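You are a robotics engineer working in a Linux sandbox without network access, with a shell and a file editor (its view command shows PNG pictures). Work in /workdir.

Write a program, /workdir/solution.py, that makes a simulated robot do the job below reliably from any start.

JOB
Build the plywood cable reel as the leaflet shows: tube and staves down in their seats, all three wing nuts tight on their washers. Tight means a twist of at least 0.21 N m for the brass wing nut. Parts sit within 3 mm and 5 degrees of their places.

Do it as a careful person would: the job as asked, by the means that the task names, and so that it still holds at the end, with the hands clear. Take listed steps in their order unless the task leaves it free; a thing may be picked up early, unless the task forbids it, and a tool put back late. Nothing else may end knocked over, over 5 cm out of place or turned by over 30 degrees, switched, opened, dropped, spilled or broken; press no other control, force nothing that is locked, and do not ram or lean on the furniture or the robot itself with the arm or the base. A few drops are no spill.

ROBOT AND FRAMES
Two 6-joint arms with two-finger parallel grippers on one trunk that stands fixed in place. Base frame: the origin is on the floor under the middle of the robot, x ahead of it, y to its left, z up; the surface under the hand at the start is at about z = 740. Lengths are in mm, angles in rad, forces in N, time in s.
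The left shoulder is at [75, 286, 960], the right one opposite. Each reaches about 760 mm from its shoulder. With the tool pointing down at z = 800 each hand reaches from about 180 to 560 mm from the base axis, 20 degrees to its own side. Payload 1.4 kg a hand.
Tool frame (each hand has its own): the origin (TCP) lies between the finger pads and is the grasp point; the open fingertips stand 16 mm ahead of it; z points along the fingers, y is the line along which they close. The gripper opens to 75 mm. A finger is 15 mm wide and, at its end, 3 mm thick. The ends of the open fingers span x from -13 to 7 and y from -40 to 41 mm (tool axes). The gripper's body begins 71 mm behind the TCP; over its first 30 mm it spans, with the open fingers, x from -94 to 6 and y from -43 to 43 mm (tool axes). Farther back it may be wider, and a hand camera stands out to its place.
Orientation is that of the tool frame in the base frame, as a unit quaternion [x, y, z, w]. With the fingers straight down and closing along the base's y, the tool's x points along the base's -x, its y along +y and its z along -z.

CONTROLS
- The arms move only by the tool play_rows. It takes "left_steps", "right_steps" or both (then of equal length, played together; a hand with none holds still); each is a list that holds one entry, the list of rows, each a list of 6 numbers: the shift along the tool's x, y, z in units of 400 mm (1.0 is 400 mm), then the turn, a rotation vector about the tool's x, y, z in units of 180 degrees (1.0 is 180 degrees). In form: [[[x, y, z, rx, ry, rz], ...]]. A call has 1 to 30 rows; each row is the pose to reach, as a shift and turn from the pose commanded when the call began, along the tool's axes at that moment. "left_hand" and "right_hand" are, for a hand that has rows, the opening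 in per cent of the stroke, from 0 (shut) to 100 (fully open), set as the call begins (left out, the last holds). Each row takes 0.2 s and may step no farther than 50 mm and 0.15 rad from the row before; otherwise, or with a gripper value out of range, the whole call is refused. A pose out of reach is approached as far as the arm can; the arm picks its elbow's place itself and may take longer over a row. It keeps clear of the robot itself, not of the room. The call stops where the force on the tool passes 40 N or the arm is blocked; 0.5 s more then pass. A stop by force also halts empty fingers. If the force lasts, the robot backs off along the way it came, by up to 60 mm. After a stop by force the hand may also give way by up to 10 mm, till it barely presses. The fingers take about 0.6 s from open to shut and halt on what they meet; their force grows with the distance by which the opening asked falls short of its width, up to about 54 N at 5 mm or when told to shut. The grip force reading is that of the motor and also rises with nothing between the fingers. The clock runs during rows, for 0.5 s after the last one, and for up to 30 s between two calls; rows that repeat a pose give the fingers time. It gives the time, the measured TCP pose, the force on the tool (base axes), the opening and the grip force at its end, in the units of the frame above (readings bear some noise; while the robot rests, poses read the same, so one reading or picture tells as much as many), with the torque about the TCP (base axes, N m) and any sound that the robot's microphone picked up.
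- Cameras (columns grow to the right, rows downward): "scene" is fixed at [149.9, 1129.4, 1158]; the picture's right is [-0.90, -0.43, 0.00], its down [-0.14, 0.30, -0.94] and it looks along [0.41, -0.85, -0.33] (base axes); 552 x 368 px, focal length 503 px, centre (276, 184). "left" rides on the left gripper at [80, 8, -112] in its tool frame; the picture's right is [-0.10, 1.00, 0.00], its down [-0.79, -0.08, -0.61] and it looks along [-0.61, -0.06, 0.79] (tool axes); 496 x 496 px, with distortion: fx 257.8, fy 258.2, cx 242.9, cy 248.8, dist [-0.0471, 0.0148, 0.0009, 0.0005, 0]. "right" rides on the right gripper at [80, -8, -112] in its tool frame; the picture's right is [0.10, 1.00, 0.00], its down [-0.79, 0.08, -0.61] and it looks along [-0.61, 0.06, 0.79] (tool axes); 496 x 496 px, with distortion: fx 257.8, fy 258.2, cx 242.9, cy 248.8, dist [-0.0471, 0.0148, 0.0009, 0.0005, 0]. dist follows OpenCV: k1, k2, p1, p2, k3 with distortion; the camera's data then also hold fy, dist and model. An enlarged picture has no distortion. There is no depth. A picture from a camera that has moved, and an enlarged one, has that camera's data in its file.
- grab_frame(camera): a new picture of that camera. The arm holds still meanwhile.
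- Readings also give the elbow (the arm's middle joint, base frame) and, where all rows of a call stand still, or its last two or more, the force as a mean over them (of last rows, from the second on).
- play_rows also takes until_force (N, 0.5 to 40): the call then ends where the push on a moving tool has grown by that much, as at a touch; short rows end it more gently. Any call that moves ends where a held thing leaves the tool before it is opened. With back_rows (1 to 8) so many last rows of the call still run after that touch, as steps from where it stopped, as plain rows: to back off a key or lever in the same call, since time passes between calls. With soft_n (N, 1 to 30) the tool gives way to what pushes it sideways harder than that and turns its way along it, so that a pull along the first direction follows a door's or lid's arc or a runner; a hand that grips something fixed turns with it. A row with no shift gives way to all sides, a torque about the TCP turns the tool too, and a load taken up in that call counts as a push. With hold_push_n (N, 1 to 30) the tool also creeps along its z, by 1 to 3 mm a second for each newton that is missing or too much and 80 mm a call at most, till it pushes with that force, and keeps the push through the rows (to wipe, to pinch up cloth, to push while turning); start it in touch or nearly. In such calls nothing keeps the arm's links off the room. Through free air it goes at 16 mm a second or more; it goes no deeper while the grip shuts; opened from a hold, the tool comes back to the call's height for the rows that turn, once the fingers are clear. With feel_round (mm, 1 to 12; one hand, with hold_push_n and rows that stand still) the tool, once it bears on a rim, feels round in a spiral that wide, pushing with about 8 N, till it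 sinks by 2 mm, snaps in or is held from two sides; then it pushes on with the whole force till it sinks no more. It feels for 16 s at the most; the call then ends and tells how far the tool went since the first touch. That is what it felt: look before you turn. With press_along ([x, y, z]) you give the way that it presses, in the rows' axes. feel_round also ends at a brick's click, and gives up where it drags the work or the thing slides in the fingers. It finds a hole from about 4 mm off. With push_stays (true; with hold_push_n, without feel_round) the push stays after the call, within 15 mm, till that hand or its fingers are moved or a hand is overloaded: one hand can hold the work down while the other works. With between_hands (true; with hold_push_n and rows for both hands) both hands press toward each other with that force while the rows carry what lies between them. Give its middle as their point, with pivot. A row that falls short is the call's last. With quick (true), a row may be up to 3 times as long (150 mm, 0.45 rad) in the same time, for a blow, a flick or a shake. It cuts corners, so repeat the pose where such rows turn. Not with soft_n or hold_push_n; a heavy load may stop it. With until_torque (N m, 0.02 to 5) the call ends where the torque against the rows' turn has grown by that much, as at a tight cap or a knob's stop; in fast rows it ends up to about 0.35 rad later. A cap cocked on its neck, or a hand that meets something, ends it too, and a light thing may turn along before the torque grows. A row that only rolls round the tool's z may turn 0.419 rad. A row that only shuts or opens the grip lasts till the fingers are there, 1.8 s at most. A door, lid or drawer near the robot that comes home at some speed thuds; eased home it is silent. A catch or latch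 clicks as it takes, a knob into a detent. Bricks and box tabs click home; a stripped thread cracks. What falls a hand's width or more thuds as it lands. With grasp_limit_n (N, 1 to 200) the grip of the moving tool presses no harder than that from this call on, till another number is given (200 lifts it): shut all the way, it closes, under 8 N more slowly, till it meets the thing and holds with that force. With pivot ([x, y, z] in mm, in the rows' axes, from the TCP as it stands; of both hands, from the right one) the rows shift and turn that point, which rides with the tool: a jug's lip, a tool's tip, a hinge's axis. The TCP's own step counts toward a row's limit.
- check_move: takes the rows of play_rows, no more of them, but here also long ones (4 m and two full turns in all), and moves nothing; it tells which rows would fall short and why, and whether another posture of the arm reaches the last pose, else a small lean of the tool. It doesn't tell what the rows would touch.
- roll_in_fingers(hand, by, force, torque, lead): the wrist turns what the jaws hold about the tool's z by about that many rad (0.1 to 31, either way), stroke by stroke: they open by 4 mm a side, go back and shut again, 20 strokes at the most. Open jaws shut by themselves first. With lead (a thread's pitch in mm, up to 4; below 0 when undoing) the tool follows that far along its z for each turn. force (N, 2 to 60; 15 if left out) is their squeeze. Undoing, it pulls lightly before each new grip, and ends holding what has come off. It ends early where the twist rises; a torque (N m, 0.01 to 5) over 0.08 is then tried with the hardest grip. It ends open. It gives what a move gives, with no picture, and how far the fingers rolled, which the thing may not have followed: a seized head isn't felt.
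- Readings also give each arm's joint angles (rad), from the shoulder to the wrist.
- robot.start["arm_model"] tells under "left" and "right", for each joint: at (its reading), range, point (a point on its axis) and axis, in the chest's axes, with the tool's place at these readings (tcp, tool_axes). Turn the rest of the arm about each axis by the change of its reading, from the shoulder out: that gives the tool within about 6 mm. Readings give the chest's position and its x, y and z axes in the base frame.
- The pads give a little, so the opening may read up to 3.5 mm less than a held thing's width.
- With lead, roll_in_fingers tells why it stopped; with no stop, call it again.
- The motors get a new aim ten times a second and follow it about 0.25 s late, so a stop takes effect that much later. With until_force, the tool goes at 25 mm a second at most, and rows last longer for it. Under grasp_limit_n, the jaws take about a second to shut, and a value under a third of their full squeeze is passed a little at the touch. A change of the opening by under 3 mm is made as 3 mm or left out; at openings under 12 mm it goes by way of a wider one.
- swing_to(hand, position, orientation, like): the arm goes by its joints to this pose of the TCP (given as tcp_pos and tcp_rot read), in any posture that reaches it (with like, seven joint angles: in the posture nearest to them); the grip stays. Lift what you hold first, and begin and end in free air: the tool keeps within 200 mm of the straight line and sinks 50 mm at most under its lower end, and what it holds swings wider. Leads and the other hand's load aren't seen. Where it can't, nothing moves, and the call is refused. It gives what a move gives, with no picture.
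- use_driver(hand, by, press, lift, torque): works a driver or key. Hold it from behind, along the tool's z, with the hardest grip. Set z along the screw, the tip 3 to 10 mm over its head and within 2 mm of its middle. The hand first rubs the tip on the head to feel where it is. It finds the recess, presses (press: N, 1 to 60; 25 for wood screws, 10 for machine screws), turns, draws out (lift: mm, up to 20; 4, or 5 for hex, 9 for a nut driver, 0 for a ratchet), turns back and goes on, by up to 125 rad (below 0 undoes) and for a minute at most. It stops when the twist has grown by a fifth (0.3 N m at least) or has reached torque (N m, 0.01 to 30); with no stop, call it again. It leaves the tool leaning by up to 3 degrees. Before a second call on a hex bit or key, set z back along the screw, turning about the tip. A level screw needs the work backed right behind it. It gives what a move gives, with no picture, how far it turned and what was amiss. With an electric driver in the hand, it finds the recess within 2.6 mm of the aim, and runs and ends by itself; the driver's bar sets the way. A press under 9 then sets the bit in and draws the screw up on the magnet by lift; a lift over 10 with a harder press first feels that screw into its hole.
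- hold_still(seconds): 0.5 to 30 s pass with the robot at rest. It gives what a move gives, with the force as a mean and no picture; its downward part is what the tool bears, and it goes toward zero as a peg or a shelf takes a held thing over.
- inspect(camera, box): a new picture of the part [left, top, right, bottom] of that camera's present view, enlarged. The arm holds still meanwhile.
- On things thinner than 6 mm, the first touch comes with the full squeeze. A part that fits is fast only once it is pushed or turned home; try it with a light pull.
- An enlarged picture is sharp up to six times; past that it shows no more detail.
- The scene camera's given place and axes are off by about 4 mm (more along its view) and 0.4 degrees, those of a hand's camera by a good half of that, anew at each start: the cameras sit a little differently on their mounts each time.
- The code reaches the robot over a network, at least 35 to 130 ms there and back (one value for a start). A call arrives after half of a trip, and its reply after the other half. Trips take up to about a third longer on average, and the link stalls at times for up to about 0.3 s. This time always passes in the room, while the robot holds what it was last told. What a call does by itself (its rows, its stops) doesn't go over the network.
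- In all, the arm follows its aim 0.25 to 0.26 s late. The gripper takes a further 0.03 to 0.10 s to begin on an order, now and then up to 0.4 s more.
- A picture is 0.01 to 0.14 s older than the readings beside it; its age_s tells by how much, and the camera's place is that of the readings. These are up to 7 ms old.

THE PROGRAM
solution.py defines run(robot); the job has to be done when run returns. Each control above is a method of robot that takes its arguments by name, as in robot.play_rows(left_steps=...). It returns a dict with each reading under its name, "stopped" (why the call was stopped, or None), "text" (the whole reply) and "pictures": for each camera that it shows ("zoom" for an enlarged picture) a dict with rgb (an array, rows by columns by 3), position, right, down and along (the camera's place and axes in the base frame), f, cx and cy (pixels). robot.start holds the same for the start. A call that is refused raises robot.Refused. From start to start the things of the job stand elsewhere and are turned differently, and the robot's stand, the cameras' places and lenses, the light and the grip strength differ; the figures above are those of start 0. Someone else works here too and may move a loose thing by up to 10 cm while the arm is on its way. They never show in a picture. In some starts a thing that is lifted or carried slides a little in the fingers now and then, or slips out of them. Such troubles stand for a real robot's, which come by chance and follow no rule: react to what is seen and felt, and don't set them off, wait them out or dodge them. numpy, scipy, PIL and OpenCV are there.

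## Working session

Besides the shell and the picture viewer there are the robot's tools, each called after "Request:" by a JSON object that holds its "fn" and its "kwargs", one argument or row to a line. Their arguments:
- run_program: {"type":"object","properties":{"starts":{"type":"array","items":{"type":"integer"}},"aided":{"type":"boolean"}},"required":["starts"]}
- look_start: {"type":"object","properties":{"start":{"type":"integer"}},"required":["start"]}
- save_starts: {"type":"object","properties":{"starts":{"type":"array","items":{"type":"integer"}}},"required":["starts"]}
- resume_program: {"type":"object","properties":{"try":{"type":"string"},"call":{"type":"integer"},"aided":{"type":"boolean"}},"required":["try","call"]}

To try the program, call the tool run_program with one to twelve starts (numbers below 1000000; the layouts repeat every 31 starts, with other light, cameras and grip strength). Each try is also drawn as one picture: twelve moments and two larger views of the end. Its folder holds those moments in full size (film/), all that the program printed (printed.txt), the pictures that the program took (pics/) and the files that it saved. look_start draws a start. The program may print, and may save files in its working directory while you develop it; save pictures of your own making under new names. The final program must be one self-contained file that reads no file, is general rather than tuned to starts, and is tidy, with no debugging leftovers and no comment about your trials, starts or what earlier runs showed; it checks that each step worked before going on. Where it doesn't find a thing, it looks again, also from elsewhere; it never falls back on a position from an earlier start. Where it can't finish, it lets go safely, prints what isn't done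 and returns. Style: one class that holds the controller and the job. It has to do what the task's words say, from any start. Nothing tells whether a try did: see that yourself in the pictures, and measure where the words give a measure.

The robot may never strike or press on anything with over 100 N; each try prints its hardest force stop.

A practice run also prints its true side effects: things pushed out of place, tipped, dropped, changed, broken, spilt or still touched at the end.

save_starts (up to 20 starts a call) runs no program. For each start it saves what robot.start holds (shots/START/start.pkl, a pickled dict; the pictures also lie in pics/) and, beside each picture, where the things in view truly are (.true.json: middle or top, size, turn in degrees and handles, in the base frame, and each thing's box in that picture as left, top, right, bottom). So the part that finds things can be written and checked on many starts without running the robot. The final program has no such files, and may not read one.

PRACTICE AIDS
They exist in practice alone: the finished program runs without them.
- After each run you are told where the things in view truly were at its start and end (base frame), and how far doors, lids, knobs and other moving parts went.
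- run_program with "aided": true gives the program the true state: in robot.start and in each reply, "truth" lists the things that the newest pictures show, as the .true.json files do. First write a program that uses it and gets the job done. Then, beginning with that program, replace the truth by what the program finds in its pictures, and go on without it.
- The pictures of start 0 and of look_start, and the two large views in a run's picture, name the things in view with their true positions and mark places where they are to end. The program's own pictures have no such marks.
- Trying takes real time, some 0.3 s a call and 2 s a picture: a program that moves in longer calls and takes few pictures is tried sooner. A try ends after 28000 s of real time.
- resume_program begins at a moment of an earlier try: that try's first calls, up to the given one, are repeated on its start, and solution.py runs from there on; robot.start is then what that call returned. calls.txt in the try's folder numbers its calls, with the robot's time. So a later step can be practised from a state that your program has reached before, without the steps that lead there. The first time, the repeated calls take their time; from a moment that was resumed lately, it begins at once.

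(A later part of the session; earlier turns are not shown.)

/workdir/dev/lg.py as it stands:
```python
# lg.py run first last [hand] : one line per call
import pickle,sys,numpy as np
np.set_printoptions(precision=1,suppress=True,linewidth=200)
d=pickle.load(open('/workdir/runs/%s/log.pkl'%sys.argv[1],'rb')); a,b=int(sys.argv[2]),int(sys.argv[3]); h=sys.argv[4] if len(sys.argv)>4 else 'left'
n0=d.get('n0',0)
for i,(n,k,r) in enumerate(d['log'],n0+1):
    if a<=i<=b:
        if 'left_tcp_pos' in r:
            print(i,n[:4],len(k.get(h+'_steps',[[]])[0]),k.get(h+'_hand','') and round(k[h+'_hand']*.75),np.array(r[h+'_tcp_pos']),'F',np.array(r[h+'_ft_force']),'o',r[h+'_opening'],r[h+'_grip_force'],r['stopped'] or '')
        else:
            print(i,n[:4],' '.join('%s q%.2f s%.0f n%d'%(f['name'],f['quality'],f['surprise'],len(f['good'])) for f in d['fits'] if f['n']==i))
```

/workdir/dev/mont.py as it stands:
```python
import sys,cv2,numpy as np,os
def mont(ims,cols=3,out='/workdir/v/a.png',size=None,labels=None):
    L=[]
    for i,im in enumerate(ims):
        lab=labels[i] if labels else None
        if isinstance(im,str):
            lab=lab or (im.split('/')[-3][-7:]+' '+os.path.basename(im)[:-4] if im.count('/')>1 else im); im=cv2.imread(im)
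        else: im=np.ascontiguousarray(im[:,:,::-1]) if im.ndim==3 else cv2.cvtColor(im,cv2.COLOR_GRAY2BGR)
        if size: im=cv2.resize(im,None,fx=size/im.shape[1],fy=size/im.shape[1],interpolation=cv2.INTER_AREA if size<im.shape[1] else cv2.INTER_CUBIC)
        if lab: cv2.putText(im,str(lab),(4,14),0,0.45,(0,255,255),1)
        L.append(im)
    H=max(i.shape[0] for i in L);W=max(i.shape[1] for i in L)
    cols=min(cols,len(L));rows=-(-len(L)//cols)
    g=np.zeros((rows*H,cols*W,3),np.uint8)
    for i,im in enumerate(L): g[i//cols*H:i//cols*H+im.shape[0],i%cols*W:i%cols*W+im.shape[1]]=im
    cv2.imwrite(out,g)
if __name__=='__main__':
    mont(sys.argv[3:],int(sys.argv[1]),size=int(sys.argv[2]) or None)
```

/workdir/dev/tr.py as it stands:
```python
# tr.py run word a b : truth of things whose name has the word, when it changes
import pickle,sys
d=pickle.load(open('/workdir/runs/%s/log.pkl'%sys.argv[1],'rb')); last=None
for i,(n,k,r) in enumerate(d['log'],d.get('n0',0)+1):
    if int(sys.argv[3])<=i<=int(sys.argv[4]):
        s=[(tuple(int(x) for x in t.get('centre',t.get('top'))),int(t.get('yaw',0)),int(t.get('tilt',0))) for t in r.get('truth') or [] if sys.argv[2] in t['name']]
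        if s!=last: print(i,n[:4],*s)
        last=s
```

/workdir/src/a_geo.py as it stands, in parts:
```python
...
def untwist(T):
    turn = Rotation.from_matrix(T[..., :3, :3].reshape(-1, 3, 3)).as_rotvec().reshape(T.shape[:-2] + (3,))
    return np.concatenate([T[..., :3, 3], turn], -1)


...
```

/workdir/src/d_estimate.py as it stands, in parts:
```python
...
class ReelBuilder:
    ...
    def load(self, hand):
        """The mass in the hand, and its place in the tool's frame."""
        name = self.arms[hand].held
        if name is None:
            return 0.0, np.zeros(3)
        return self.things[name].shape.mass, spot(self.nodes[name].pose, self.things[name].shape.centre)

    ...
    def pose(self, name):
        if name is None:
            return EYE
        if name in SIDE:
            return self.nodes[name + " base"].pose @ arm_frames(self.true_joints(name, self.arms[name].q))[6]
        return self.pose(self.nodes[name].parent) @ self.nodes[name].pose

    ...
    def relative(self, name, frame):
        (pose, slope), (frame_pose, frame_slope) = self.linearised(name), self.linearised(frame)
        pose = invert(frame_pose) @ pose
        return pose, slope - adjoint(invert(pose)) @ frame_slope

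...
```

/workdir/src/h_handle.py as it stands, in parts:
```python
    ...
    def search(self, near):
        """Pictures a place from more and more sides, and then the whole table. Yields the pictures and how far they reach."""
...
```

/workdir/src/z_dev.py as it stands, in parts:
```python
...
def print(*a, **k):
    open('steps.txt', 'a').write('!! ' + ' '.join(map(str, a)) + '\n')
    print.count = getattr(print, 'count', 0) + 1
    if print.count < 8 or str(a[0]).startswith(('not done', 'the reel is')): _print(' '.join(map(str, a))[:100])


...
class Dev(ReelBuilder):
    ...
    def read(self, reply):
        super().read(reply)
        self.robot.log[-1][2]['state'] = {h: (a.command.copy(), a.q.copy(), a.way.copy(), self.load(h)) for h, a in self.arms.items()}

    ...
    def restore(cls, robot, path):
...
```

Request:
{"fn": "run_program", "kwargs": {
  "starts": [5,14,26,27],
  "aided": true
}}

```text
start 5: the program ran to its end; ended at 1113 s after 726 calls; force stops 0; side effects: none; picture: runs/034_start5/film.png
truly, at the start (base frame, mm): bottom flange with tie rods middle [507.0, 196.0, 820.0], turned 92.0 degrees; arbor tube middle [617.0, 435.0, 808.0], turned 78.0 degrees; drum stave middle [399.0, -207.0, 803.0], turned 23.0 degrees; drum stave middle [488.0, -177.0, 803.0], turned 6.0 degrees; drum stave middle [615.0, -236.0, 803.0], turned 61.0 degrees; top flange middle [446.0, 535.0, 768.0], turned -91.0 degrees; hub plate middle [612.0, -39.0, 748.0], turned -94.0 degrees; wide washer middle [431.0, 12.0, 757.0], turned -92.0 degrees; wide washer middle [430.0, -32.0, 757.0], turned -92.0 degrees; wide washer middle [428.0, -76.0, 757.0], turned -92.0 degrees; brass wing nut middle [296.0, -185.0, 745.0], turned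 68.0 degrees; brass wing nut middle [320.0, -227.0, 745.0], turned 176.0 degrees; brass wing nut middle [550.0, -132.0, 745.0], turned -138.0 degrees; hardware board middle [395.0, -30.0, 748.0], turned -92.0 degrees
truly, at the end (base frame, mm): bottom flange with tie rods middle [451.0, 224.0, 820.0], turned 95.0 degrees; arbor tube middle [451.0, 224.0, 814.0], turned 104.0 degrees; drum stave middle [473.0, 273.0, 809.0], turned 65.0 degrees; drum stave middle [397.0, 219.0, 809.0], turned -175.0 degrees; top flange middle [451.0, 223.0, 875.0], turned 95.0 degrees; hub plate middle [450.0, 224.0, 892.0], turned -25.0 degrees; wide washer middle [471.0, 267.0, 887.0], turned -45.0 degrees; wide washer middle [478.0, 185.0, 887.0], turned -118.0 degrees; wide washer middle [403.0, 220.0, 887.0], turned -148.0 degrees; brass wing nut middle [478.0, 185.0, 897.0], turned -168.0 degrees; brass wing nut middle [403.0, 220.0, 897.0], turned -142.0 degrees; brass wing nut middle [471.0, 268.0, 897.0], turned -136.0 degrees; flange rest middle [446.0, 535.0, 752.0], turned -91.0 degrees
the nut 1 is not where it was
the reel is built and its nuts are tight

start 14: the program ran to its end; ended at 1139 s after 750 calls; force stops 0; side effects: none; picture: runs/034_start14/film.png
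truly, at the start (base frame, mm): bottom flange with tie rods middle [575.0, 243.0, 820.0], turned -91.0 degrees; arbor tube middle [781.0, 490.0, 808.0], turned 74.0 degrees; drum stave middle [408.0, -204.0, 803.0], turned -12.0 degrees; drum stave middle [516.0, -190.0, 803.0], turned -134.0 degrees; drum stave middle [711.0, -128.0, 803.0], turned 84.0 degrees; top flange middle [567.0, 607.0, 768.0], turned -103.0 degrees; hub plate middle [641.0, 2.0, 748.0], turned -153.0 degrees; wide washer middle [487.0, 20.0, 757.0], turned -89.0 degrees; wide washer middle [488.0, -24.0, 757.0], turned -89.0 degrees; wide washer middle [488.0, -68.0, 757.0], turned -89.0 degrees; brass wing nut middle [392.0, 371.0, 745.0], turned -58.0 degrees; brass wing nut middle [434.0, -57.0, 753.0], turned -154.0 degrees; brass wing nut middle [386.0, 297.0, 745.0], turned 17.0 degrees; hardware board middle [453.0, -24.0, 748.0], turned -89.0 degrees
truly, at the end (base frame, mm): bottom flange with tie rods middle [455.0, 221.0, 820.0], turned -111.0 degrees; arbor tube middle [454.0, 221.0, 814.0], turned -101.0 degrees; drum stave middle [505.0, 201.0, 809.0], turned -21.0 degrees; drum stave middle [413.0, 187.0, 809.0], turned -141.0 degrees; drum stave middle [445.0, 274.0, 809.0], turned 100.0 degrees; top flange middle [454.0, 221.0, 875.0], turned 129.0 degrees; hub plate middle [455.0, 220.0, 892.0], turned -111.0 degrees; wide washer middle [447.0, 268.0, 887.0], turned -65.0 degrees; wide washer middle [418.0, 191.0, 887.0], turned -144.0 degrees; wide washer middle [499.0, 203.0, 887.0], turned -37.0 degrees; brass wing nut middle [447.0, 268.0, 897.0], turned -146.0 degrees; brass wing nut middle [500.0, 204.0, 897.0], turned -166.0 degrees; brass wing nut middle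 [418.0, 190.0, 897.0], turned 34.0 degrees; flange rest middle [567.0, 607.0, 752.0], turned -103.0 degrees
the reel was not where it had been
the nut 1 doesn't look right in the fingers
the reel is built and its nuts are tight

start 26: the program ran to its end; ended at 1061 s after 688 calls; force stops 0; side effects: none; picture: runs/034_start26/film.png
truly, at the start (base frame, mm): bottom flange with tie rods middle [391.0, 218.0, 820.0], turned -94.0 degrees; arbor tube middle [632.0, 237.0, 808.0], turned -10.0 degrees; drum stave middle [284.0, -225.0, 803.0], turned 42.0 degrees; drum stave middle [386.0, -182.0, 803.0], turned 0.0 degrees; drum stave middle [590.0, -233.0, 803.0], turned -123.0 degrees; top flange middle [459.0, 599.0, 768.0], turned -167.0 degrees; hub plate middle [509.0, -25.0, 748.0], turned -91.0 degrees; wide washer middle [325.0, 27.0, 757.0], turned -78.0 degrees; wide washer middle [334.0, -16.0, 757.0], turned -78.0 degrees; wide washer middle [343.0, -59.0, 757.0], turned -78.0 degrees; brass wing nut middle [442.0, -213.0, 745.0], turned 172.0 degrees; brass wing nut middle [410.0, -43.0, 745.0], turned 156.0 degrees; brass wing nut middle [464.0, -143.0, 745.0], turned -25.0 degrees; hardware board middle [300.0, -23.0, 748.0], turned -78.0 degrees; flange rest middle [480.0, 547.0, 752.0], turned -64.0 degrees
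truly, at the end (base frame, mm): bottom flange with tie rods middle [391.0, 218.0, 820.0], turned -94.0 degrees; arbor tube middle [391.0, 218.0, 814.0], turned -74.0 degrees; drum stave middle [366.0, 267.0, 809.0], turned 117.0 degrees; drum stave middle [360.0, 173.0, 809.0], turned -124.0 degrees; top flange middle [391.0, 218.0, 875.0], turned 146.0 degrees; hub plate middle [390.0, 219.0, 892.0], turned -94.0 degrees; wide washer middle [438.0, 215.0, 887.0], turned -153.0 degrees; wide washer middle [369.0, 262.0, 887.0], turned -38.0 degrees; brass wing nut middle [364.0, 178.0, 897.0], turned -154.0 degrees; brass wing nut middle [369.0, 261.0, 897.0], turned -156.0 degrees; brass wing nut middle [438.0, 215.0, 897.0], turned -161.0 degrees; flange rest middle [479.0, 547.0, 752.0], turned -64.0 degrees
   STOP 677 stopped in row 3 (left hand): the held thing left the tool; the commanded pose is now th
the reel is built and its nuts are tight

start 27: the program ran to its end; ended at 1079 s after 711 calls; force stops 0; side effects: none; picture: runs/034_start27/film.png
truly, at the start (base frame, mm): bottom flange with tie rods middle [502.0, 247.0, 820.0], turned -90.0 degrees; arbor tube middle [686.0, 160.0, 808.0], turned -17.0 degrees; drum stave middle [382.0, -236.0, 803.0], turned -167.0 degrees; drum stave middle [532.0, -257.0, 803.0], turned 173.0 degrees; drum stave middle [682.0, -178.0, 803.0], turned -29.0 degrees; top flange middle [505.0, 613.0, 767.0], turned -138.0 degrees; hub plate middle [597.0, 6.0, 748.0], turned -82.0 degrees; wide washer middle [451.0, 69.0, 757.0], turned -93.0 degrees; wide washer middle [448.0, 25.0, 757.0], turned -93.0 degrees; wide washer middle [446.0, -19.0, 757.0], turned -93.0 degrees; brass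 wing nut middle [431.0, -125.0, 745.0], turned -3.0 degrees; brass wing nut middle [343.0, -122.0, 745.0], turned 52.0 degrees; brass wing nut middle [539.0, -120.0, 745.0], turned -45.0 degrees; hardware board middle [413.0, 27.0, 748.0], turned -93.0 degrees
truly, at the end (base frame, mm): bottom flange with tie rods middle [420.0, 252.0, 820.0], turned -94.0 degrees; arbor tube middle [421.0, 252.0, 814.0], turned 54.0 degrees; drum stave middle [475.0, 248.0, 809.0], turned -4.0 degrees; drum stave middle [390.0, 207.0, 809.0], turned -124.0 degrees; drum stave middle [397.0, 301.0, 809.0], turned 115.0 degrees; top flange middle [421.0, 252.0, 875.0], turned -94.0 degrees; hub plate middle [420.0, 253.0, 892.0], turned -94.0 degrees; wide washer middle [393.0, 212.0, 887.0], turned -70.0 degrees; wide washer middle [399.0, 295.0, 887.0], turned -68.0 degrees; wide washer middle [468.0, 248.0, 887.0], turned -40.0 degrees; brass wing nut middle [394.0, 212.0, 897.0], turned -173.0 degrees; brass wing nut middle [399.0, 295.0, 897.0], turned -159.0 degrees; brass wing nut middle [468.0, 249.0, 897.0], turned -150.0 degrees; flange rest middle [538.0, 554.0, 752.0], turned -65.0 degrees
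the reel is built and its nuts are tight
```

```bash
cd /workdir; for s in 5 14 26 27; do echo "== $s"; python3 dev/st.py 034_start$s | cut -c1-420; done
```

```text
== 5
 survey nut 2:0.53 stationed [451. 228. 747.] [32 l14/3] [39 l240/2] l5.95 ST(-0.1,-0.1,-0.0) END 57 89s
stave 0 [57 l132/4] [65 l154/2] l8.08 ST(-0.7,0.4,-0.8) END 82 120s
stave 1 [82 l144/9] [90 l154/18] [96 l132/4] [104 l154/5] l6.64 ST(-0.7,-0.5,-0.8) END 130 175s
stave 2 [130 r103/49] [139 r154/48] l8.04 ST(-0.1,-0.3,-0.4) END 165 218s
top [165 l21/2] [175 l120/2] l8.55 ST(0.8,-0.1,0.1) END 191 262s
hub [191 l150/4] [201 l216/2] l10.76 ST(0.5,0.1,-0.8) END 227 303s
washer 1 [227 l4/15] [237 l240/6] l6.2 ST(-0.3,0.0,-0.2) END 255 336s
washer 0 [255 l4/16] [264 l240/6] l5.78 ST(-0.2,-0.0,-0.3) END 279 365s
washer 2 [279 l4/16] [289 l240/7] t2.07 l2.05 t1.91 l1.92 l5.39 ST(-0.4,-0.1,-0.2) END 322 408s
nut 0 [322 r2/20] [331 r226/17] [337 l1/5] [346 l226/1] l3.26 s-6.69 -6.3 -6.6 -7.1 -7.6 -8.1 -8.6 -9.1 nut 0 twist -0.04 11.2 nut 0 twist 0.01 11.0 nut 0 twist 0.05 11.0 nut 0 twist 0.02 11.0 nut 0 twist 0.03 11.0 -9.5 nut 0 twist 0.05 11.4 nut 0 twist 0.04 11.4 nut 0 twist 0.05 11.4 nut 0 twist 0.04 11.4 nut 0 twist 0.01 11.4 -10.1 nut 0 twist 0.03 11.0 nut 0 twist 0.04 11.0 nut 0 twist 0.02 11.0 nut 0 twist 0.06 1
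nut 2 [449 r2/22] [458 r226/17] [464 l1/5] [473 l226/2] l4.47 s-5.88 -5.7 -6.2 -6.7 -7.2 -7.6 -8.1 -8.7 -9.2 nut 2 twist 0.06 11.7 nut 2 twist 0.05 11.7 nut 2 twist 0.06 11.5 nut 2 twist 0.06 11.5 -9.7 nut 2 twist 0.02 11.5 nut 2 twist 0.06 10.9 nut 2 twist 0.02 10.9 nut 2 twist 0.1 10.9 -10.2 nut 2 twist 0.03 11.5 nut 2 twist 0.05 11.5 nut 2 twist 0.05 11.5 nut 2 twist 0.07 11.5 nut 2 twist -0.05 11.0 -10.7 nut 2 tw
nut 1 [573 r150/38] !! the nut 1 is not where it was; [603 r2/22] [612 r226/18] [618 l1/6] [628 l226/2] l1.88 s-5.88 -5.6 -6.0 -6.5 -7.0 -7.5 -7.9 -8.5 -8.9 nut 1 twist 0.04 11.7 nut 1 twist 0.01 11.0 nut 1 twist 0.04 11.0 nut 1 twist 0.04 11.0 -9.5 nut 1 twist 0.06 11.8 nut 1 twist 0.02 11.8 nut 1 twist 0.03 11.8 nut 1 twist 0.04 11.8 nut 1 twist 0.03 11.8 -10.0 nut 1 twist 0.06 11.8 nut 1 twist -0.05 11.0 nut 1 twi
 !! the reel is built and its nuts are tight;
== 14
 survey [21 l3/6] [30 l226/6] END 36 60s
 stationed [455. 218. 747.] [55 l18/11] [63 l240/11] [69 l102/0] [79 l240/0] l7.27 ST(0.7,-0.1,-1.1) END 99 154s
stave 0 [99 l132/3] [107 l154/2] !! the reel was not where it had been; [116 l154/10] l6.74 ST(-1.1,0.4,-0.4) END 133 203s
stave 1 [133 l29/6] [141 l154/5] l6.45 ST(-0.1,0.3,-0.5) END 159 232s
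stave 2 [159 r86/16] [168 r154/16] [174 l117/5] [183 l154/5] l5.12 ST(-0.5,-0.1,-0.4) END 205 298s
top [205 l117/2] [214 l120/2] l11.66 ST(-0.9,-0.4,0.1) END 233 336s
hub [233 l126/4] [243 l216/1] l9.22 ST(-0.6,0.4,-0.8) END 264 372s
washer 0 [264 l3/15] washer 0 regrasp [ 3.33 -1.44 15.27] [277 l240/4] l6.14 ST(-0.2,0.1,-0.6) END 292 402s
washer 1 [292 l3/15] [305 l240/4] l5.52 ST(-0.0,-0.1,-0.1) END 320 434s
washer 2 [320 l4/16] [328 l240/5] t1.43 l2.59 ST(0.1,0.6,-0.2) END 346 460s
nut 0 [346 l26/45] [354 l226/42] [367 r2/20] [376 r226/17] [383 l1/4] [394 l226/0] l3.29 s-6.49 -6.0 -6.4 -6.9 -7.4 -7.8 -8.4 -8.8 -9.4 nut 0 twist 0.02 11.6 nut 0 twist 0.03 11.6 nut 0 twist 0.03 11.6 nut 0 twist 0.03 11.4 -9.9 nut 0 twist 0.04 11.7 nut 0 twist 0.06 11.2 nut 0 twist 0.02 11.2 nut 0 twist 0.03 11.2 -10.5 nut 0 twist 0.03 11.6 nut 0 twist 0.04 11.6 nut 0 twist 0.03 11.6 nut 0 twist 0.09 11.6 nut 0 twi
nut 1 [497 l2/22] [505 l226/19] !! the nut 1 doesn't look right in the fingers; [513 l0/4] [522 l226/1] l4.71 s-5.83 -6.0 -6.6 -7.1 -7.6 -8.1 -8.6 -9.1 nut 1 twist 0.03 11.6 nut 1 twist 0.04 11.6 nut 1 twist 0.03 11.6 nut 1 twist 0.03 11.6 -9.6 nut 1 twist 0.04 11.9 nut 1 twist 0.05 11.7 nut 1 twist 0.0 11.7 nut 1 twist 0.0 11.7 -10.2 nut 1 twist -0.02 11.4 nut 1 twist 0.04 11.1 nut 1 twist 0.06 11.1 nut 1 twist 0.05
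nut 2 [617 r2/21] [626 r226/18] [633 l1/5] [644 l226/1] l1.95 s-6.03 -6.0 -6.4 -6.9 -7.3 -7.8 -8.3 -8.8 -9.3 nut 2 twist 0.06 11.9 nut 2 twist 0.01 11.6 nut 2 twist 0.06 11.2 nut 2 twist 0.08 11.2 nut 2 twist 0.03 11.2 -9.8 nut 2 twist 0.07 11.1 nut 2 twist 0.09 10.9 nut 2 twist 0.06 10.9 nut 2 twist 0.06 10.9 nut 2 twist 0.02 10.9 -10.3 nut 2 twist 0.02 11.6 nut 2 twist 0.01 11.1 nut 2 twist 0.07 10.9 nut 2 twist 0.
 !! the reel is built and its nuts are tight;
== 26
 survey stationed [391. 217. 747.] [21 l15/4] [29 l240/3] l6.14 ST(-0.2,0.5,-0.3) END 48 80s
stave 2 [48 l6/13] [55 l154/13] [61 l3/0] [68 l154/0] t-0.12 l-0.69 t3.29 l3.23 ST(-0.5,-0.4,-1.2) END 108 146s
stave 0 [108 l132/2] [115 l154/3] l6.45 ST(-0.3,-0.3,-1.0) END 130 172s
stave 1 [130 r76/13] [140 r154/13] [146 l12/2] [154 l154/2] l5.98 ST(-0.1,-0.1,-0.7) END 171 229s
top [171 l116/2] [184 l120/2] l8.87 ST(-0.0,-0.9,0.0) END 199 269s
hub [199 l173/4] [209 l216/2] l9.53 ST(0.5,0.3,-0.9) END 224 297s
washer 1 [224 l3/16] [232 l240/7] l4.79 ST(-0.1,-0.5,0.1) END 248 327s
washer 2 [248 l9/15] [257 l240/8] l5.03 ST(-0.3,0.4,-0.1) END 272 358s
washer 0 [272 l9/16] [281 l240/7] l5.78 ST(-0.3,-0.1,-0.3) END 298 390s
nut 0 [298 r2/21] [307 r226/17] [313 l1/5] [325 l226/2] l5.02 s-5.86 -5.7 -6.2 -6.7 -7.2 -7.7 -8.2 -8.7 -9.2 nut 0 twist 0.04 11.8 nut 0 twist 0.06 11.8 nut 0 twist 0.01 11.8 nut 0 twist 0.05 11.8 -9.7 nut 0 twist 0.04 11.8 nut 0 twist 0.02 11.5 nut 0 twist 0.04 11.5 nut 0 twist 0.06 11.5 -10.2 nut 0 twist 0.06 11.2 nut 0 twist 0.05 11.2 nut 0 twist 0.08 11.2 nut 0 twist -0.03 10.8 -10.7 nut 0 twist 0.21 10.5 nut 0 t
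nut 2 [419 r2/21] [428 r226/17] [434 l1/5] [444 l226/1] l5.24 s-5.16 -5.3 -5.9 -6.5 -7.0 -7.5 -8.0 -8.5 -9.0 nut 2 twist -0.04 11.5 nut 2 twist 0.07 11.5 nut 2 twist 0.05 11.5 nut 2 twist 0.01 11.2 -9.5 nut 2 twist 0.04 11.5 nut 2 twist 0.07 11.5 nut 2 twist 0.03 11.5 nut 2 twist 0.02 11.5 -10.0 nut 2 twist 0.04 11.8 nut 2 twist 0.03 11.8 nut 2 twist 0.09 11.8 nut 2 twist 0.04 10.8 nut 2 twist 0.02 10.8 -10.5 nut 2 t
nut 1 [546 r5/35] [555 r226/31] [561 r2/22] [569 r226/19] [575 l1/6] [584 l226/3] l5.24 s-5.78 -5.4 -5.8 -6.3 -6.8 -7.3 -7.8 -8.3 -8.8 -9.3 nut 1 twist 0.06 11.8 nut 1 twist 0.06 11.8 nut 1 twist 0.07 11.8 nut 1 twist 0.09 11.8 nut 1 twist 0.05 11.8 -9.8 nut 1 twist 0.07 11.2 nut 1 twist 0.09 11.2 nut 1 twist 0.09 11.2 nut 1 twist 0.03 10.8 nut 1 twist 0.03 10.8 -10.3 !! STOP 677 row 3 (left hand): the held thing lef
 !! the reel is built and its nuts are tight;
== 27
 survey stationed [420. 254. 747.] [32 l235/9] [40 l240/4] l5.82 ST(-0.2,0.3,-0.1) END 55 79s
stave 0 [55 l45/10] [62 l154/9] l6.09 ST(-0.5,0.1,-0.9) END 83 116s
stave 1 [83 r107/14] [92 r154/14] [98 l29/5] [106 l154/5] l7.04 ST(0.1,0.2,-0.8) END 118 169s
stave 2 [118 r62/16] [127 r154/16] [134 l133/5] [143 l154/5] l5.18 ST(-0.4,-0.6,-0.3) END 166 239s
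top [166 l7/2] [176 l120/3] l8.43 ST(-0.7,0.7,-0.0) END 193 274s
hub [193 l158/4] [202 l216/2] l10.11 ST(-0.1,0.3,-0.6) END 223 308s
washer 2 [223 l3/15] [232 l240/6] t3.64 l4.65 ST(-0.5,0.4,-0.4) END 246 334s
washer 1 [246 l3/16] [255 l240/6] t1.38 l1.22 l4.87 ST(-0.6,0.5,0.2) END 276 366s
washer 0 [276 l2/19] [287 l240/7] t4.41 l4.4 ST(0.0,0.3,0.1) END 306 399s
nut 1 [306 r2/21] [315 r226/18] [321 l1/5] [331 l226/1] l4.05 s-5.17 -5.5 -6.0 -6.5 -7.0 -7.4 -8.0 -8.4 -8.9 -9.4 nut 1 twist 0.08 10.6 nut 1 twist 0.05 10.6 nut 1 twist 0.04 10.6 nut 1 twist -0.01 10.6 -9.9 nut 1 twist 0.06 12.0 nut 1 twist 0.05 12.0 nut 1 twist 0.05 12.0 nut 1 twist 0.03 12.0 nut 1 twist 0.02 11.8 -10.4 nut 1 twist 0.22 10.4 nut 1 twist 0.34 10.4 nut 1 twist 0.45 10.6 -10.9 END 440 613s
nut 2 [440 r2/23] [450 r226/17] [457 l1/5] [466 l226/1] l3.04 s-5.56 -5.4 -5.8 -6.3 -6.8 -7.2 -7.8 -8.2 -8.7 -9.2 nut 2 twist 0.07 11.5 nut 2 twist 0.06 10.9 nut 2 twist 0.06 10.6 nut 2 twist 0.04 10.9 -9.7 nut 2 twist 0.08 11.2 nut 2 twist 0.08 11.2 nut 2 twist 0.06 11.2 nut 2 twist 0.08 11.2 nut 2 twist 0.03 10.4 -10.2 nut 2 twist 0.2 5.3 nut 2 twist 0.41 5.3 nut 2 twist 0.41 5.6 nut 2 twist 0.36 6.7 nut 2 twist 0.
nut 0 [572 r5/37] [584 r226/33] [590 r2/22] [599 r226/19] [605 l1/6] [614 l226/3] l1.54 s-5.57 -5.2 -5.6 -6.0 -6.6 -7.0 -7.6 -8.0 -8.6 -9.0 nut 0 twist 0.06 11.5 nut 0 twist 0.02 10.6 nut 0 twist 0.06 10.6 nut 0 twist 0.06 10.6 -9.6 nut 0 twist 0.06 11.2 nut 0 twist 0.05 11.2 nut 0 twist 0.04 10.9 nut 0 twist 0.04 10.9 nut 0 twist 0.03 10.9 -10.1 nut 0 twist 0.21 10.6 nut 0 twist 0.53 10.9 -10.6 END 710 1076s
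 !! the reel is built and its nuts are tight;
```

View /workdir/runs/034_start14/film.png

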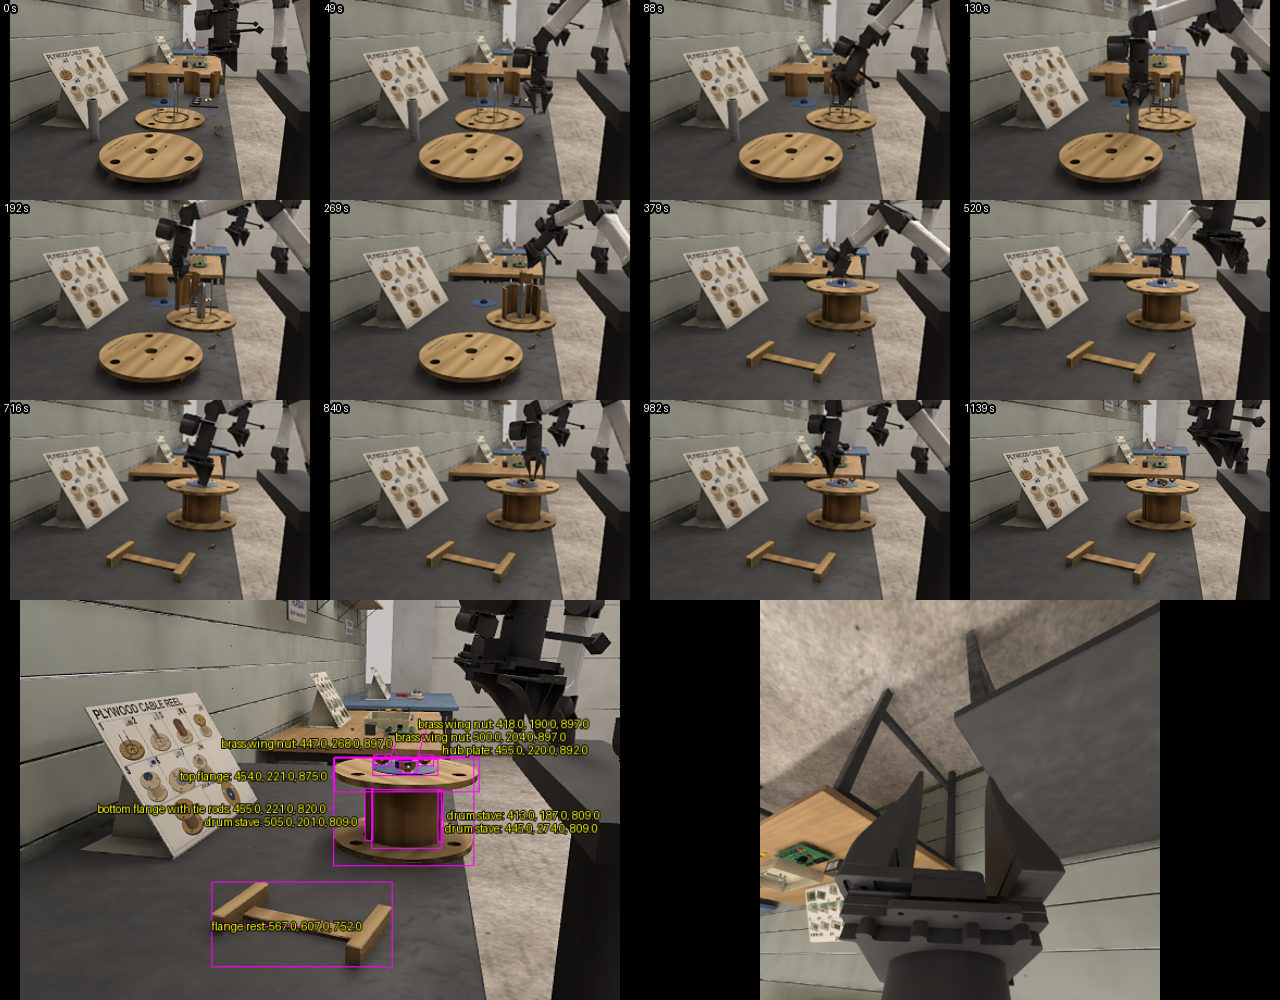

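```bash
cd /workdir; for s in 5 14 26 27; do echo "== $s"; python3 - <<EOF
import re
L=open('runs/034_start$s/steps.txt').read().split('\n'); cur=[]
for l in L:
    m=re.search(r'\[(\d+) .*twist (\S+) (\S+)',l)
    if m: cur.append('%s/%s'%(m[2],m[3]))
    m=re.search(r'stroke (\S+) (\S+) (\S+)',l)
    if m: cur.append('|%s|'%m[1])
    if 'STOP' in l: cur.append('STOP')
    if 'END nut' in l and 'done' in l: print(l[:26],' '.join(cur[-12:])); cur=[]
EOF
done; grep -n -B2 -A6 "not where" runs/034_start5/steps.txt runs/034_start14/steps.txt | cut -c1-150; cat dev/pv.py | head -30
```

```text
== 5
[445 620s] END nut 0 done 0.06/11.0 0.01/11.0 |-10.57| 0.04/10.9 0.03/10.9 0.04/10.9 0.06/10.9 0.01/10.9 |-11.04| 0.16/10.6 0.42/10.6 |-11.35|
[573 849s] END nut 2 done 0.02/10.9 0.1/10.9 |-10.21| 0.03/11.5 0.05/11.5 0.05/11.5 0.07/11.5 -0.05/11.0 |-10.67| 0.28/11.0 0.41/11.2 |-11.12|
[725 1109s] END nut 1 done 0.04/11.8 0.03/11.8 |-9.97| 0.06/11.8 -0.05/11.0 0.04/11.0 0.04/11.0 |-10.51| -0.02/11.0 0.31/11.0 0.44/11.2 |-10.99|
== 14
[497 718s] END nut 0 done 0.03/11.2 |-10.46| 0.03/11.6 0.04/11.6 0.03/11.6 0.09/11.6 0.02/11.2 |-10.92| 0.29/11.1 0.39/11.2 0.43/11.2 |-11.36|
[617 918s] END nut 1 done 0.06/11.1 0.05/11.1 |-10.66| 0.03/11.4 0.04/11.2 0.02/11.2 0.09/11.2 -0.05/10.5 |-11.11| 0.18/10.5 0.45/10.9 |-11.44|
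[749 1135s] END nut 2 done 0.02/10.9 |-10.32| 0.02/11.6 0.01/11.1 0.07/10.9 0.08/10.9 0.02/10.9 |-10.77| 0.03/11.1 0.34/10.5 0.46/10.7 |-11.24|
== 26
[419 598s] END nut 0 done 0.04/11.5 0.06/11.5 |-10.2| 0.06/11.2 0.05/11.2 0.08/11.2 -0.03/10.8 |-10.7| 0.21/10.5 0.37/10.5 0.45/10.5 |-11.13|
[546 813s] END nut 2 done 0.03/11.5 0.02/11.5 |-10.01| 0.04/11.8 0.03/11.8 0.09/11.8 0.04/10.8 0.02/10.8 |-10.49| 0.09/10.8 0.46/10.8 |-11.0|
[687 1058s] END nut 1 done |-9.79| 0.07/11.2 0.09/11.2 0.09/11.2 0.03/10.8 0.03/10.8 |-10.31| STOP |-10.85| 0.25/10.5 0.45/10.8 |-10.83|
== 27
[440 613s] END nut 1 done -0.01/10.6 |-9.93| 0.06/12.0 0.05/12.0 0.05/12.0 0.03/12.0 0.02/11.8 |-10.38| 0.22/10.4 0.34/10.4 0.45/10.6 |-10.88|
[572 834s] END nut 2 done 0.08/11.2 0.08/11.2 0.06/11.2 0.08/11.2 0.03/10.4 |-10.19| 0.2/5.3 0.41/5.3 0.41/5.6 0.36/6.7 0.47/7.3 |-10.68|
[710 1076s] END nut 0 done 0.06/10.6 0.06/10.6 |-9.57| 0.06/11.2 0.05/11.2 0.04/10.9 0.04/10.9 0.03/10.9 |-10.05| 0.21/10.6 0.53/10.9 |-10.56|
runs/034_start5/steps.txt-137-[573 849s] END nut 2 done
runs/034_start5/steps.txt-138-[573 849s] plan nut 1 r150/38 r2/22 l1/6
runs/034_start5/steps.txt:139:!! the nut 1 is not where it was
runs/034_start5/steps.txt-140-[576 861s] RECOVER
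runs/034_start5/steps.txt-141-[603 895s] plan nut 1 r2/22 l1/6
runs/034_start5/steps.txt-142-[612 916s] plan nut 1 r226/18 l1/6
runs/034_start5/steps.txt-143-[618 932s] plan nut 1 l1/6
runs/034_start5/steps.txt-144-[628 951s] plan nut 1 l226/2
runs/034_start5/steps.txt-145-[638 962s] nut 1 lowered 1.88
--
runs/034_start14/steps.txt-14-[99 154s] plan stave 0 l132/3
runs/034_start14/steps.txt-15-[107 165s] plan stave 0 l154/2
runs/034_start14/steps.txt:16:!! the reel was not where it had been
runs/034_start14/steps.txt-17-[116 182s] RECOVER
runs/034_start14/steps.txt-18-[116 182s] plan stave 0 l154/10
runs/034_start14/steps.txt-19-[128 199s] stave 0 lowered 6.74
runs/034_start14/steps.txt-20-[129 200s] stave 0 pressed -1.34
runs/034_start14/steps.txt-21-[133 203s] stave 0 seated True [-1.08  0.36 -0.42  0.27  0.23  0.01] -0.3
runs/034_start14/steps.txt-22-[133 203s] END stave 0 done
# pv.py run size cols n1 n2 ... : pictures of calls with fitted edges
import glob,sys,pickle,cv2,numpy as np
sys.path.insert(0,'/workdir/dev')
from mont import mont
run='/workdir/runs/'+sys.argv[1]; d=pickle.load(open(run+'/log.pkl','rb')); n0=d.get('n0',0)
f=[x for x in sorted(glob.glob(run+'/pics/*.png')) if '/000_' not in x]
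shots=[i for i,(n,k,r) in enumerate(d['log'],n0+1) for _ in r.get('pictures',{})]
f=f[len(f)-len(shots):]; ims=[];labs=[]
for a in sys.argv[4:]:
    n=int(a.strip('r')); 
    if n not in shots: n=min(shots,key=lambda s:abs(s-n))
    im=cv2.imread(f[shots.index(n)])[:,:,::-1].copy(); lab=str(n)
    for x in d['fits']:
        if x['n']==n and 'r' not in a:
            lab+=' %s %.2f'%(x['name'][:2],x['quality'])
            for u,g in zip(x['px'],x['good']): cv2.circle(im,(int(u[0]*4),int(u[1]*4)),4,(0,255,0) if g else (255,0,0),-1,cv2.LINE_AA,2)
    ims.append(im);labs.append(lab)
mont(ims,int(sys.argv[3]),size=int(sys.argv[2]),labels=labs)
```

```bash
cd /workdir; grep -n "nut 2" runs/034_start27/steps.txt | tail -16 | cut -c1-120; python3 dev/tr.py 034_start27 nut 535 575 | cut -c1-200; python3 dev/lg.py 034_start27 553 572 | cut -c1-220
```

```text
113:[546 793s] nut 2 twist 0.06 10.6
114:[547 795s] nut 2 twist 0.04 10.9
115:[547 795s] nut 2 stroke -9.74 3.14 10.9
116:[555 807s] nut 2 twist 0.08 11.2
117:[556 809s] nut 2 twist 0.08 11.2
118:[557 811s] nut 2 twist 0.06 11.2
119:[558 813s] nut 2 twist 0.08 11.2
120:[559 815s] nut 2 twist 0.03 10.4
121:[559 815s] nut 2 stroke -10.19 3.49 10.4
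122:[565 825s] nut 2 twist 0.2 5.3
123:[566 826s] nut 2 twist 0.41 5.3
124:[567 827s] nut 2 twist 0.41 5.6
125:[568 829s] nut 2 twist 0.36 6.7
126:[569 831s] nut 2 twist 0.47 7.3
127:[569 831s] nut 2 stroke -10.68 1.86 7.3
128:[572 834s] END nut 2 done
535 play ((393, 212, 899), 91, 0) ((398, 295, 897), -159, 0) ((539, -120, 745), -45, 113)
537 play ((393, 212, 898), -106, 0) ((398, 295, 897), -159, 0) ((539, -120, 745), -45, 113)
544 play ((393, 212, 898), -149, 0) ((398, 295, 897), -159, 0) ((539, -120, 745), -45, 113)
545 play ((393, 212, 898), 178, 0) ((398, 295, 897), -159, 0) ((539, -120, 745), -45, 113)
546 play ((393, 212, 898), 133, 0) ((398, 295, 897), -159, 0) ((539, -120, 745), -45, 113)
547 play ((393, 212, 898), 90, 0) ((398, 295, 897), -159, 0) ((539, -120, 745), -45, 113)
555 play ((393, 212, 897), 46, 0) ((398, 295, 897), -159, 0) ((539, -120, 745), -45, 113)
556 play ((393, 212, 897), 1, 0) ((398, 295, 897), -159, 0) ((539, -120, 745), -45, 113)
557 play ((393, 212, 897), -43, 0) ((398, 295, 897), -159, 0) ((539, -120, 745), -45, 113)
558 play ((393, 212, 897), -88, 0) ((398, 295, 897), -159, 0) ((539, -120, 745), -45, 113)
559 play ((393, 212, 897), -91, 0) ((398, 295, 897), -159, 0) ((539, -120, 745), -45, 113)
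565 play ((393, 212, 897), -127, 0) ((399, 295, 897), -159, 0) ((539, -120, 745), -45, 113)
566 play ((393, 212, 897), -155, 0) ((399, 295, 897), -159, 0) ((539, -120, 745), -45, 113)
567 play ((393, 212, 897), -161, 0) ((399, 295, 897), -159, 0) ((539, -120, 745), -45, 113)
568 play ((393, 212, 897), -165, 0) ((399, 295, 897), -159, 0) ((539, -120, 745), -45, 113)
569 play ((393, 212, 897), -173, 0) ((399, 295, 897), -159, 0) ((539, -120, 745), -45, 113)
553 play 2  [396.6 213.9 907.1] F [ 2.8 -1.2  0. ] o 40.9 0.0 
554 play 1 0.0 [396.4 214.1 907.1] F [2.3 0.  0.5] o 11.2 26.4 
555 play 7  [392.6 212.  906.1] F [ 5.9 -2.4  4.8] o 11.2 26.3 
556 play 7  [388.4 213.9 906. ] F [ 3.  -1.5  3.7] o 11.2 26.1 
557 play 7  [386.7 217.9 906.2] F [-7.3  0.1  2. ] o 11.2 26.6 
558 play 7  [387.8 222.  906.7] F [-7.4  0.2  1.9] o 11.2 27.7 
559 play 4  [389.4 223.5 906.9] F [-7.3  0.7  1.6] o 10.4 28.7 
560 play 1 41 [388.8 224.  903. ] F [-3.5  0.9 -3. ] o 41.4 0.0 
561 play 10  [396.  213.3 907.7] F [-6.   3.7 -1.5] o 41.4 0.1 
562 insp hub q0.97 s1 n97 washer 0 q0.95 s0 n35 washer 1 q1.00 s0 n16 nut 2 q0.89 s3 n111
563 play 3  [397.2 214.1 907.2] F [-6.4  3.1 -1. ] o 41.4 0.1 
564 play 1 0.0 [396.7 211.3 910.5] F [-6.5  1.1  0.9] o 5.0 29.6 
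565 play 7  [392.  211.9 909.5] F [ 5.3 -3.   6.3] o 5.3 30.8 
566 play 5  [388.8 212.9 909.5] F [ 5.1 -2.8  6.4] o 5.3 31.3 
567 play 3  [388.  213.2 909.1] F [ 1.  -2.6 10.5] o 5.6 33.1 
568 play 3  [387.8 213.7 909.3] F [ 3.1 -3.7  8.7] o 6.7 33.5 
569 play 3  [387.1 214.5 909.4] F [ 3.1 -3.7  8.7] o 7.3 31.0 
570 play 1 41 [385.1 215.  907.5] F [-0.7 -1.3  0.7] o 41.2 0.1 
571 play 9  [390.  212.9 960.4] F [ 0.7 -0.2 -3.6] o 41.2 0.0 
572 insp hub q0.76 s1 n84 washer 0 q0.97 s4 n40 washer 2 q1.00 s3 n40 nut 2 q0.90 s7 n119
```

```bash
cd /workdir; python3 dev/tr.py 034_start14 bottom 36 135 | cut -c1-120; python3 dev/lg.py 034_start14 107 120 | cut -c1-200; python3 dev/lg.py 034_start5 573 580 | cut -c1-200;  python3 dev/pv.py 034_start14 420 3 110 111 112; cp v/a.png v/b.png; python3 dev/pv.py 034_start5 420 3 575 576 577
```

```text
36 play ((575, 243, 820), -91, 0)
43 play ((467, 203, 820), -111, 0)
44 play ((466, 203, 820), -111, 0)
52 play ((455, 221, 820), -111, 0)
107 insp stave 0 q0.96 s16 n121
108 play 20  [546.8 240.1 915.4] F [9.6 0.3 1.3] o 9.9 57.3 
109 insp stave 0 q0.83 s0 n115
110 insp reel q0.31 s26 n187 tube q0.07 s0 n90 rod 0 q0.36 s6 n58 rod 1 q0.37 s0 n86 rod 2 q0.06 s1 n86 stave 0 q0.85 s0 n119
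111 grab flange q0.10 s0 n68
112 play 22  [ 267.1  439.6 1000.7] F [3.4 1.2 1.2] o 9.9 58.3 
113 play 0  [ 266.9  439.8 1000.6] F [3.7 1.2 0.5] o 9.9 57.9 
114 grab flange q0.88 s1 n193
115 play 0  [ 266.8  439.8 1000.6] F [4.  1.7 1.9] o 9.9 58.3 
116 grab flange q0.89 s0 n196
117 play 0  [ 266.6  439.9 1000.4] F [3.2 0.7 0.1] o 9.9 58.1 
118 play 21  [548.5 234.1 908.7] F [9.9 0.2 0.2] o 9.9 58.1 
119 insp stave 0 q0.89 s0 n117
120 insp reel q0.82 s4 n244 tube q0.53 s1 n90 rod 0 q0.74 s1 n43 rod 1 q0.73 s0 n85 rod 2 q0.86 s0 n86 stave 0 q0.78 s0 n120
573 insp top q0.80 s4 n20 hub q0.81 s3 n74 washer 2 q1.00 s1 n38 nut 2 q0.92 s2 n121
574 play 9  [297.7 372.3 999.8] F [ 5.3 -0.1  1.5] o 41.3 0.1 
575 play 0  [297.2 372.4 999.5] F [ 4.3 -1.   2.5] o 41.3 0.1 
576 insp nut 1 q0.00 s0 n112
577 play 0  [296.9 372.3 999.4] F [3.5 0.5 2.5] o 41.3 0.0 
578 grab 
579 play 0  [296.8 372.3 999.3] F [ 3.9 -0.3  1.7] o 41.3 0.0 
580 grab 
```

View /workdir/v/b.png

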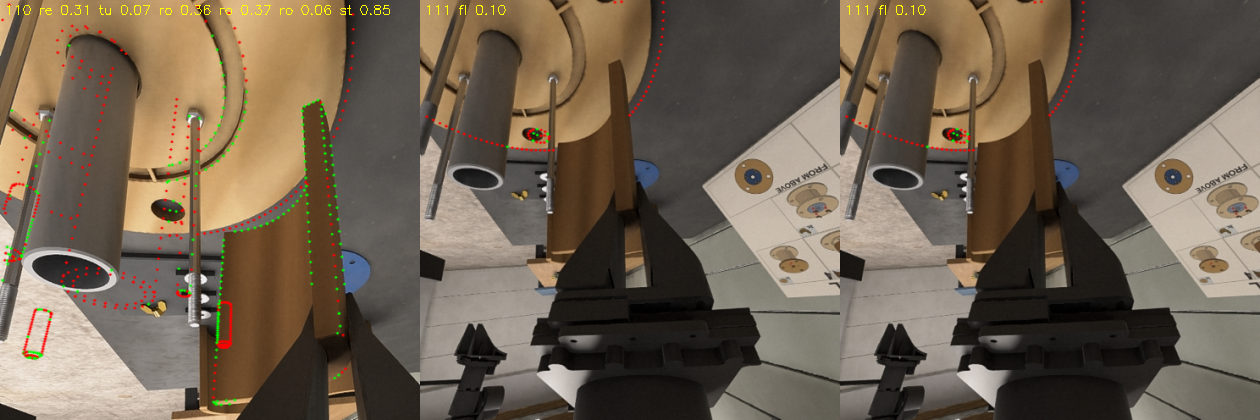

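```bash
cd /workdir; cat > /tmp/q1.py <<'EOF'
exec(open('/workdir/dev/replay.py').read()); print=_print
class R: n=0;t=0
for sn in sorted(glob.glob('/workdir/runs/034_start14/snap_*.pkl'))[:6]:
    b=Dev.restore(R(),sn); P=b.pose('reel'); a=b.arms['left']
    p,s=b.relative('reel','left camera'); C=s@b.covariance@s.T
    print(sn[-8:-4],P[:3,3].round(1),np.degrees(untwist(P)[3:]).round(1),'sd',np.sqrt(np.diag(C)).round(3),'off',(a.errors[0]*1000).round(),'gain',(a.errors[2]*1000).round(),'flex',(a.errors[1]*1000).round(),'rods',[b.nodes['rod %d'%k].pose[:3,3].round(1) for k in range(1)])
d=pickle.load(open('/workdir/runs/034_start14/log.pkl','rb'))
for f in d['fits']:
    if f['name'] in('reel','flange') and 40<f['n']<135: W=f['cam']@f['pose']; print(f['n'],f['camera'],'%.2f %.0f'%(f['quality'],f['surprise']),W[:3,3].round(1),np.degrees(untwist(W)[3:]).round(1),f['joints']['left'][0].round(2))
EOF
python3 /tmp/q1.py
```

```text
0021 [575.6 241.5 752.2] [-0.   0.  59.3] sd [1.05 1.02 0.95 0.   0.   0.  ] off [ -5.  13.  19.  59. -10.   4.] gain [  0.  -1. -13.  -4.  -1.   2.] flex [ 0. -0.  3.  6.  0. -0.] rods [array([ 24. ,  41.6, 147. ])]
0036 [575.5 241.3 752.2] [-0.   0.  59.3] sd [1.75 1.25 1.68 0.01 0.   0.01] off [-6. 10. 18. 61. -8.  3.] gain [ 1. -2. -8. -8. -3. -2.] flex [ 0.  0.  3.  8.  0. -0.] rods [array([ 24. ,  41.6, 147. ])]
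0055 [453.7 220.4 752.8] [-0.1  0.1 39.1] sd [0.25 0.15 0.21 0.   0.   0.  ] off [ -3.   2.  18.  69. -12.   5.] gain [ 2. -5. -6. -6. -6. -4.] flex [ 0.  1.  2.  8.  1. -0.] rods [array([ 24. ,  41.6, 147. ])]
0099 [454.  222.  752.4] [ 0.1  0.  39.5] sd [0.08 0.09 0.13 0.   0.   0.  ] off [ -3.   7.  19.  69. -11.   6.] gain [ 1. -3. -8. -4. -9. -3.] flex [ 0.  0.  2.  7.  1. -0.] rods [array([ 23.8,  41.6, 146.7])]
0133 [453.9 222.  752.2] [ 0.   0.  39.4] sd [0.11 0.11 0.12 0.   0.   0.  ] off [ -3.   6.  19.  69. -11.   7.] gain [ 1. -6. -9. -4. -8. -1.] flex [ 0.  1.  2.  6.  3. -0.] rods [array([ 23.9,  41.6, 146.6])]
0159 [453.9 222.2 752.3] [ 0.1  0.  39.4] sd [0.09 0.16 0.1  0.   0.   0.  ] off [ -2.   7.  20.  71. -11.   8.] gain [ 1. -5. -9. -5. -7. -0.] flex [ 0.  0.  2.  6.  2. -0.] rods [array([ 24. ,  41.6, 146.6])]
41 left 0.82 13 [574.9 240.7 753.4] [-0.1 -0.1 59.2] [-0.33  0.82 -0.3   0.82  0.59 -1.34]
46 left 0.77 11 [467.  201.1 754. ] [-0.1 -0.3 39. ] [-0.58  0.42  0.16  0.92  0.62 -1.64]
48 left 0.78 2 [463.8 203.5 751.4] [ 0.   0.3 38.9] [-0.3   0.23  0.42  0.46  0.49 -0.91]
50 left 0.85 2 [465.7 203.4 752.7] [-0.1  0.  39. ] [-0.26  0.35  0.5   0.24  0.47 -0.87]
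55 left 0.83 1 [453.7 220.  753.2] [-0.   0.2 39.1] [-0.24  0.15  0.54  0.37  0.45 -0.82]
82 left 0.92 2 [456.1 221.8 752. ] [-0.1  0.1 39.8] [-0.24  0.62 -0.3   1.17 -0.    0.12]
84 left 0.54 7 [456.7 220.7 752.7] [-0.3 -0.1 39.7] [-0.23  0.64 -0.21  1.04  0.    0.12]
85 scene 0.81 14 [453.9 222.  751.8] [ 0.   0.  39.6] [-0.23  0.64 -0.21  1.04  0.    0.12]
89 left 0.74 2 [452.7 221.3 752.1] [ 0.1 -0.1 43.1] [-0.23  0.64 -0.21  1.03  0.    0.14]
90 scene 0.78 19 [453.8 221.4 751.8] [ 0.   0.  39.6] [-0.23  0.64 -0.21  1.03  0.    0.14]
93 left 0.82 1 [454.1 222.  752.1] [-0.1 -0.1 41.3] [-0.23  0.64 -0.2   1.03  0.    0.13]
98 left 0.90 20 [454.1 221.3 753.6] [-0.   0.  39.5] [-0.23  0.63 -0.34  1.19  0.    0.11]
99 left 0.80 5 [454.2 221.9 752.5] [ 0.   0.1 39.5] [-0.23  0.63 -0.34  1.19  0.    0.11]
110 left 0.31 26 [432.3 228.8 751.6] [ 0.6  0.8 41.6] [-0.04  0.61 -0.25  0.84 -0.46  1.1 ]
116 right 0.89 0 [454.2 220.1 752. ] [-0.   0.1 39.3] [ 0.6  -0.1   0.25  1.22 -0.   -0.  ]
114 right 0.88 1 [454.8 219.5 752.2] [-0.2  0.1 39.4] [ 0.6  -0.1   0.25  1.22 -0.   -0.  ]
111 left 0.10 0 [454.6 220.7 751.8] [-0.   0.  39.4] [-0.04  0.61 -0.25  0.84 -0.46  1.1 ]
120 left 0.82 4 [453.5 221.5 753.4] [-0.   0.  39.6] [-0.06  0.63 -0.26  0.85 -0.46  1.1 ]
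122 left 0.83 10 [453.1 222.3 751.8] [ 0.2  0.1 39.5] [-0.03  0.56 -0.04  0.72 -0.47  1.12]
123 scene 0.81 2 [454.1 221.8 752. ] [ 0.   0.  39.4] [-0.03  0.56 -0.04  0.72 -0.47  1.12]
126 left 0.73 3 [454.1 221.4 752.4] [-0.  -0.  39.3] [-0.04  0.56 -0.04  0.72 -0.46  1.12]
127 scene 0.81 0 [454.  221.6 752.1] [ 0.   0.  39.4] [-0.04  0.56 -0.04  0.72 -0.46  1.12]
132 left 0.83 4 [454.7 222.1 752.9] [-0.  -0.1 39.5] [-0.    0.51 -0.13  0.88 -0.48  1.15]
133 left 0.83 1 [454.1 222.  752.3] [ 0.  -0.  39.4] [-0.    0.51 -0.13  0.88 -0.48  1.15]
```

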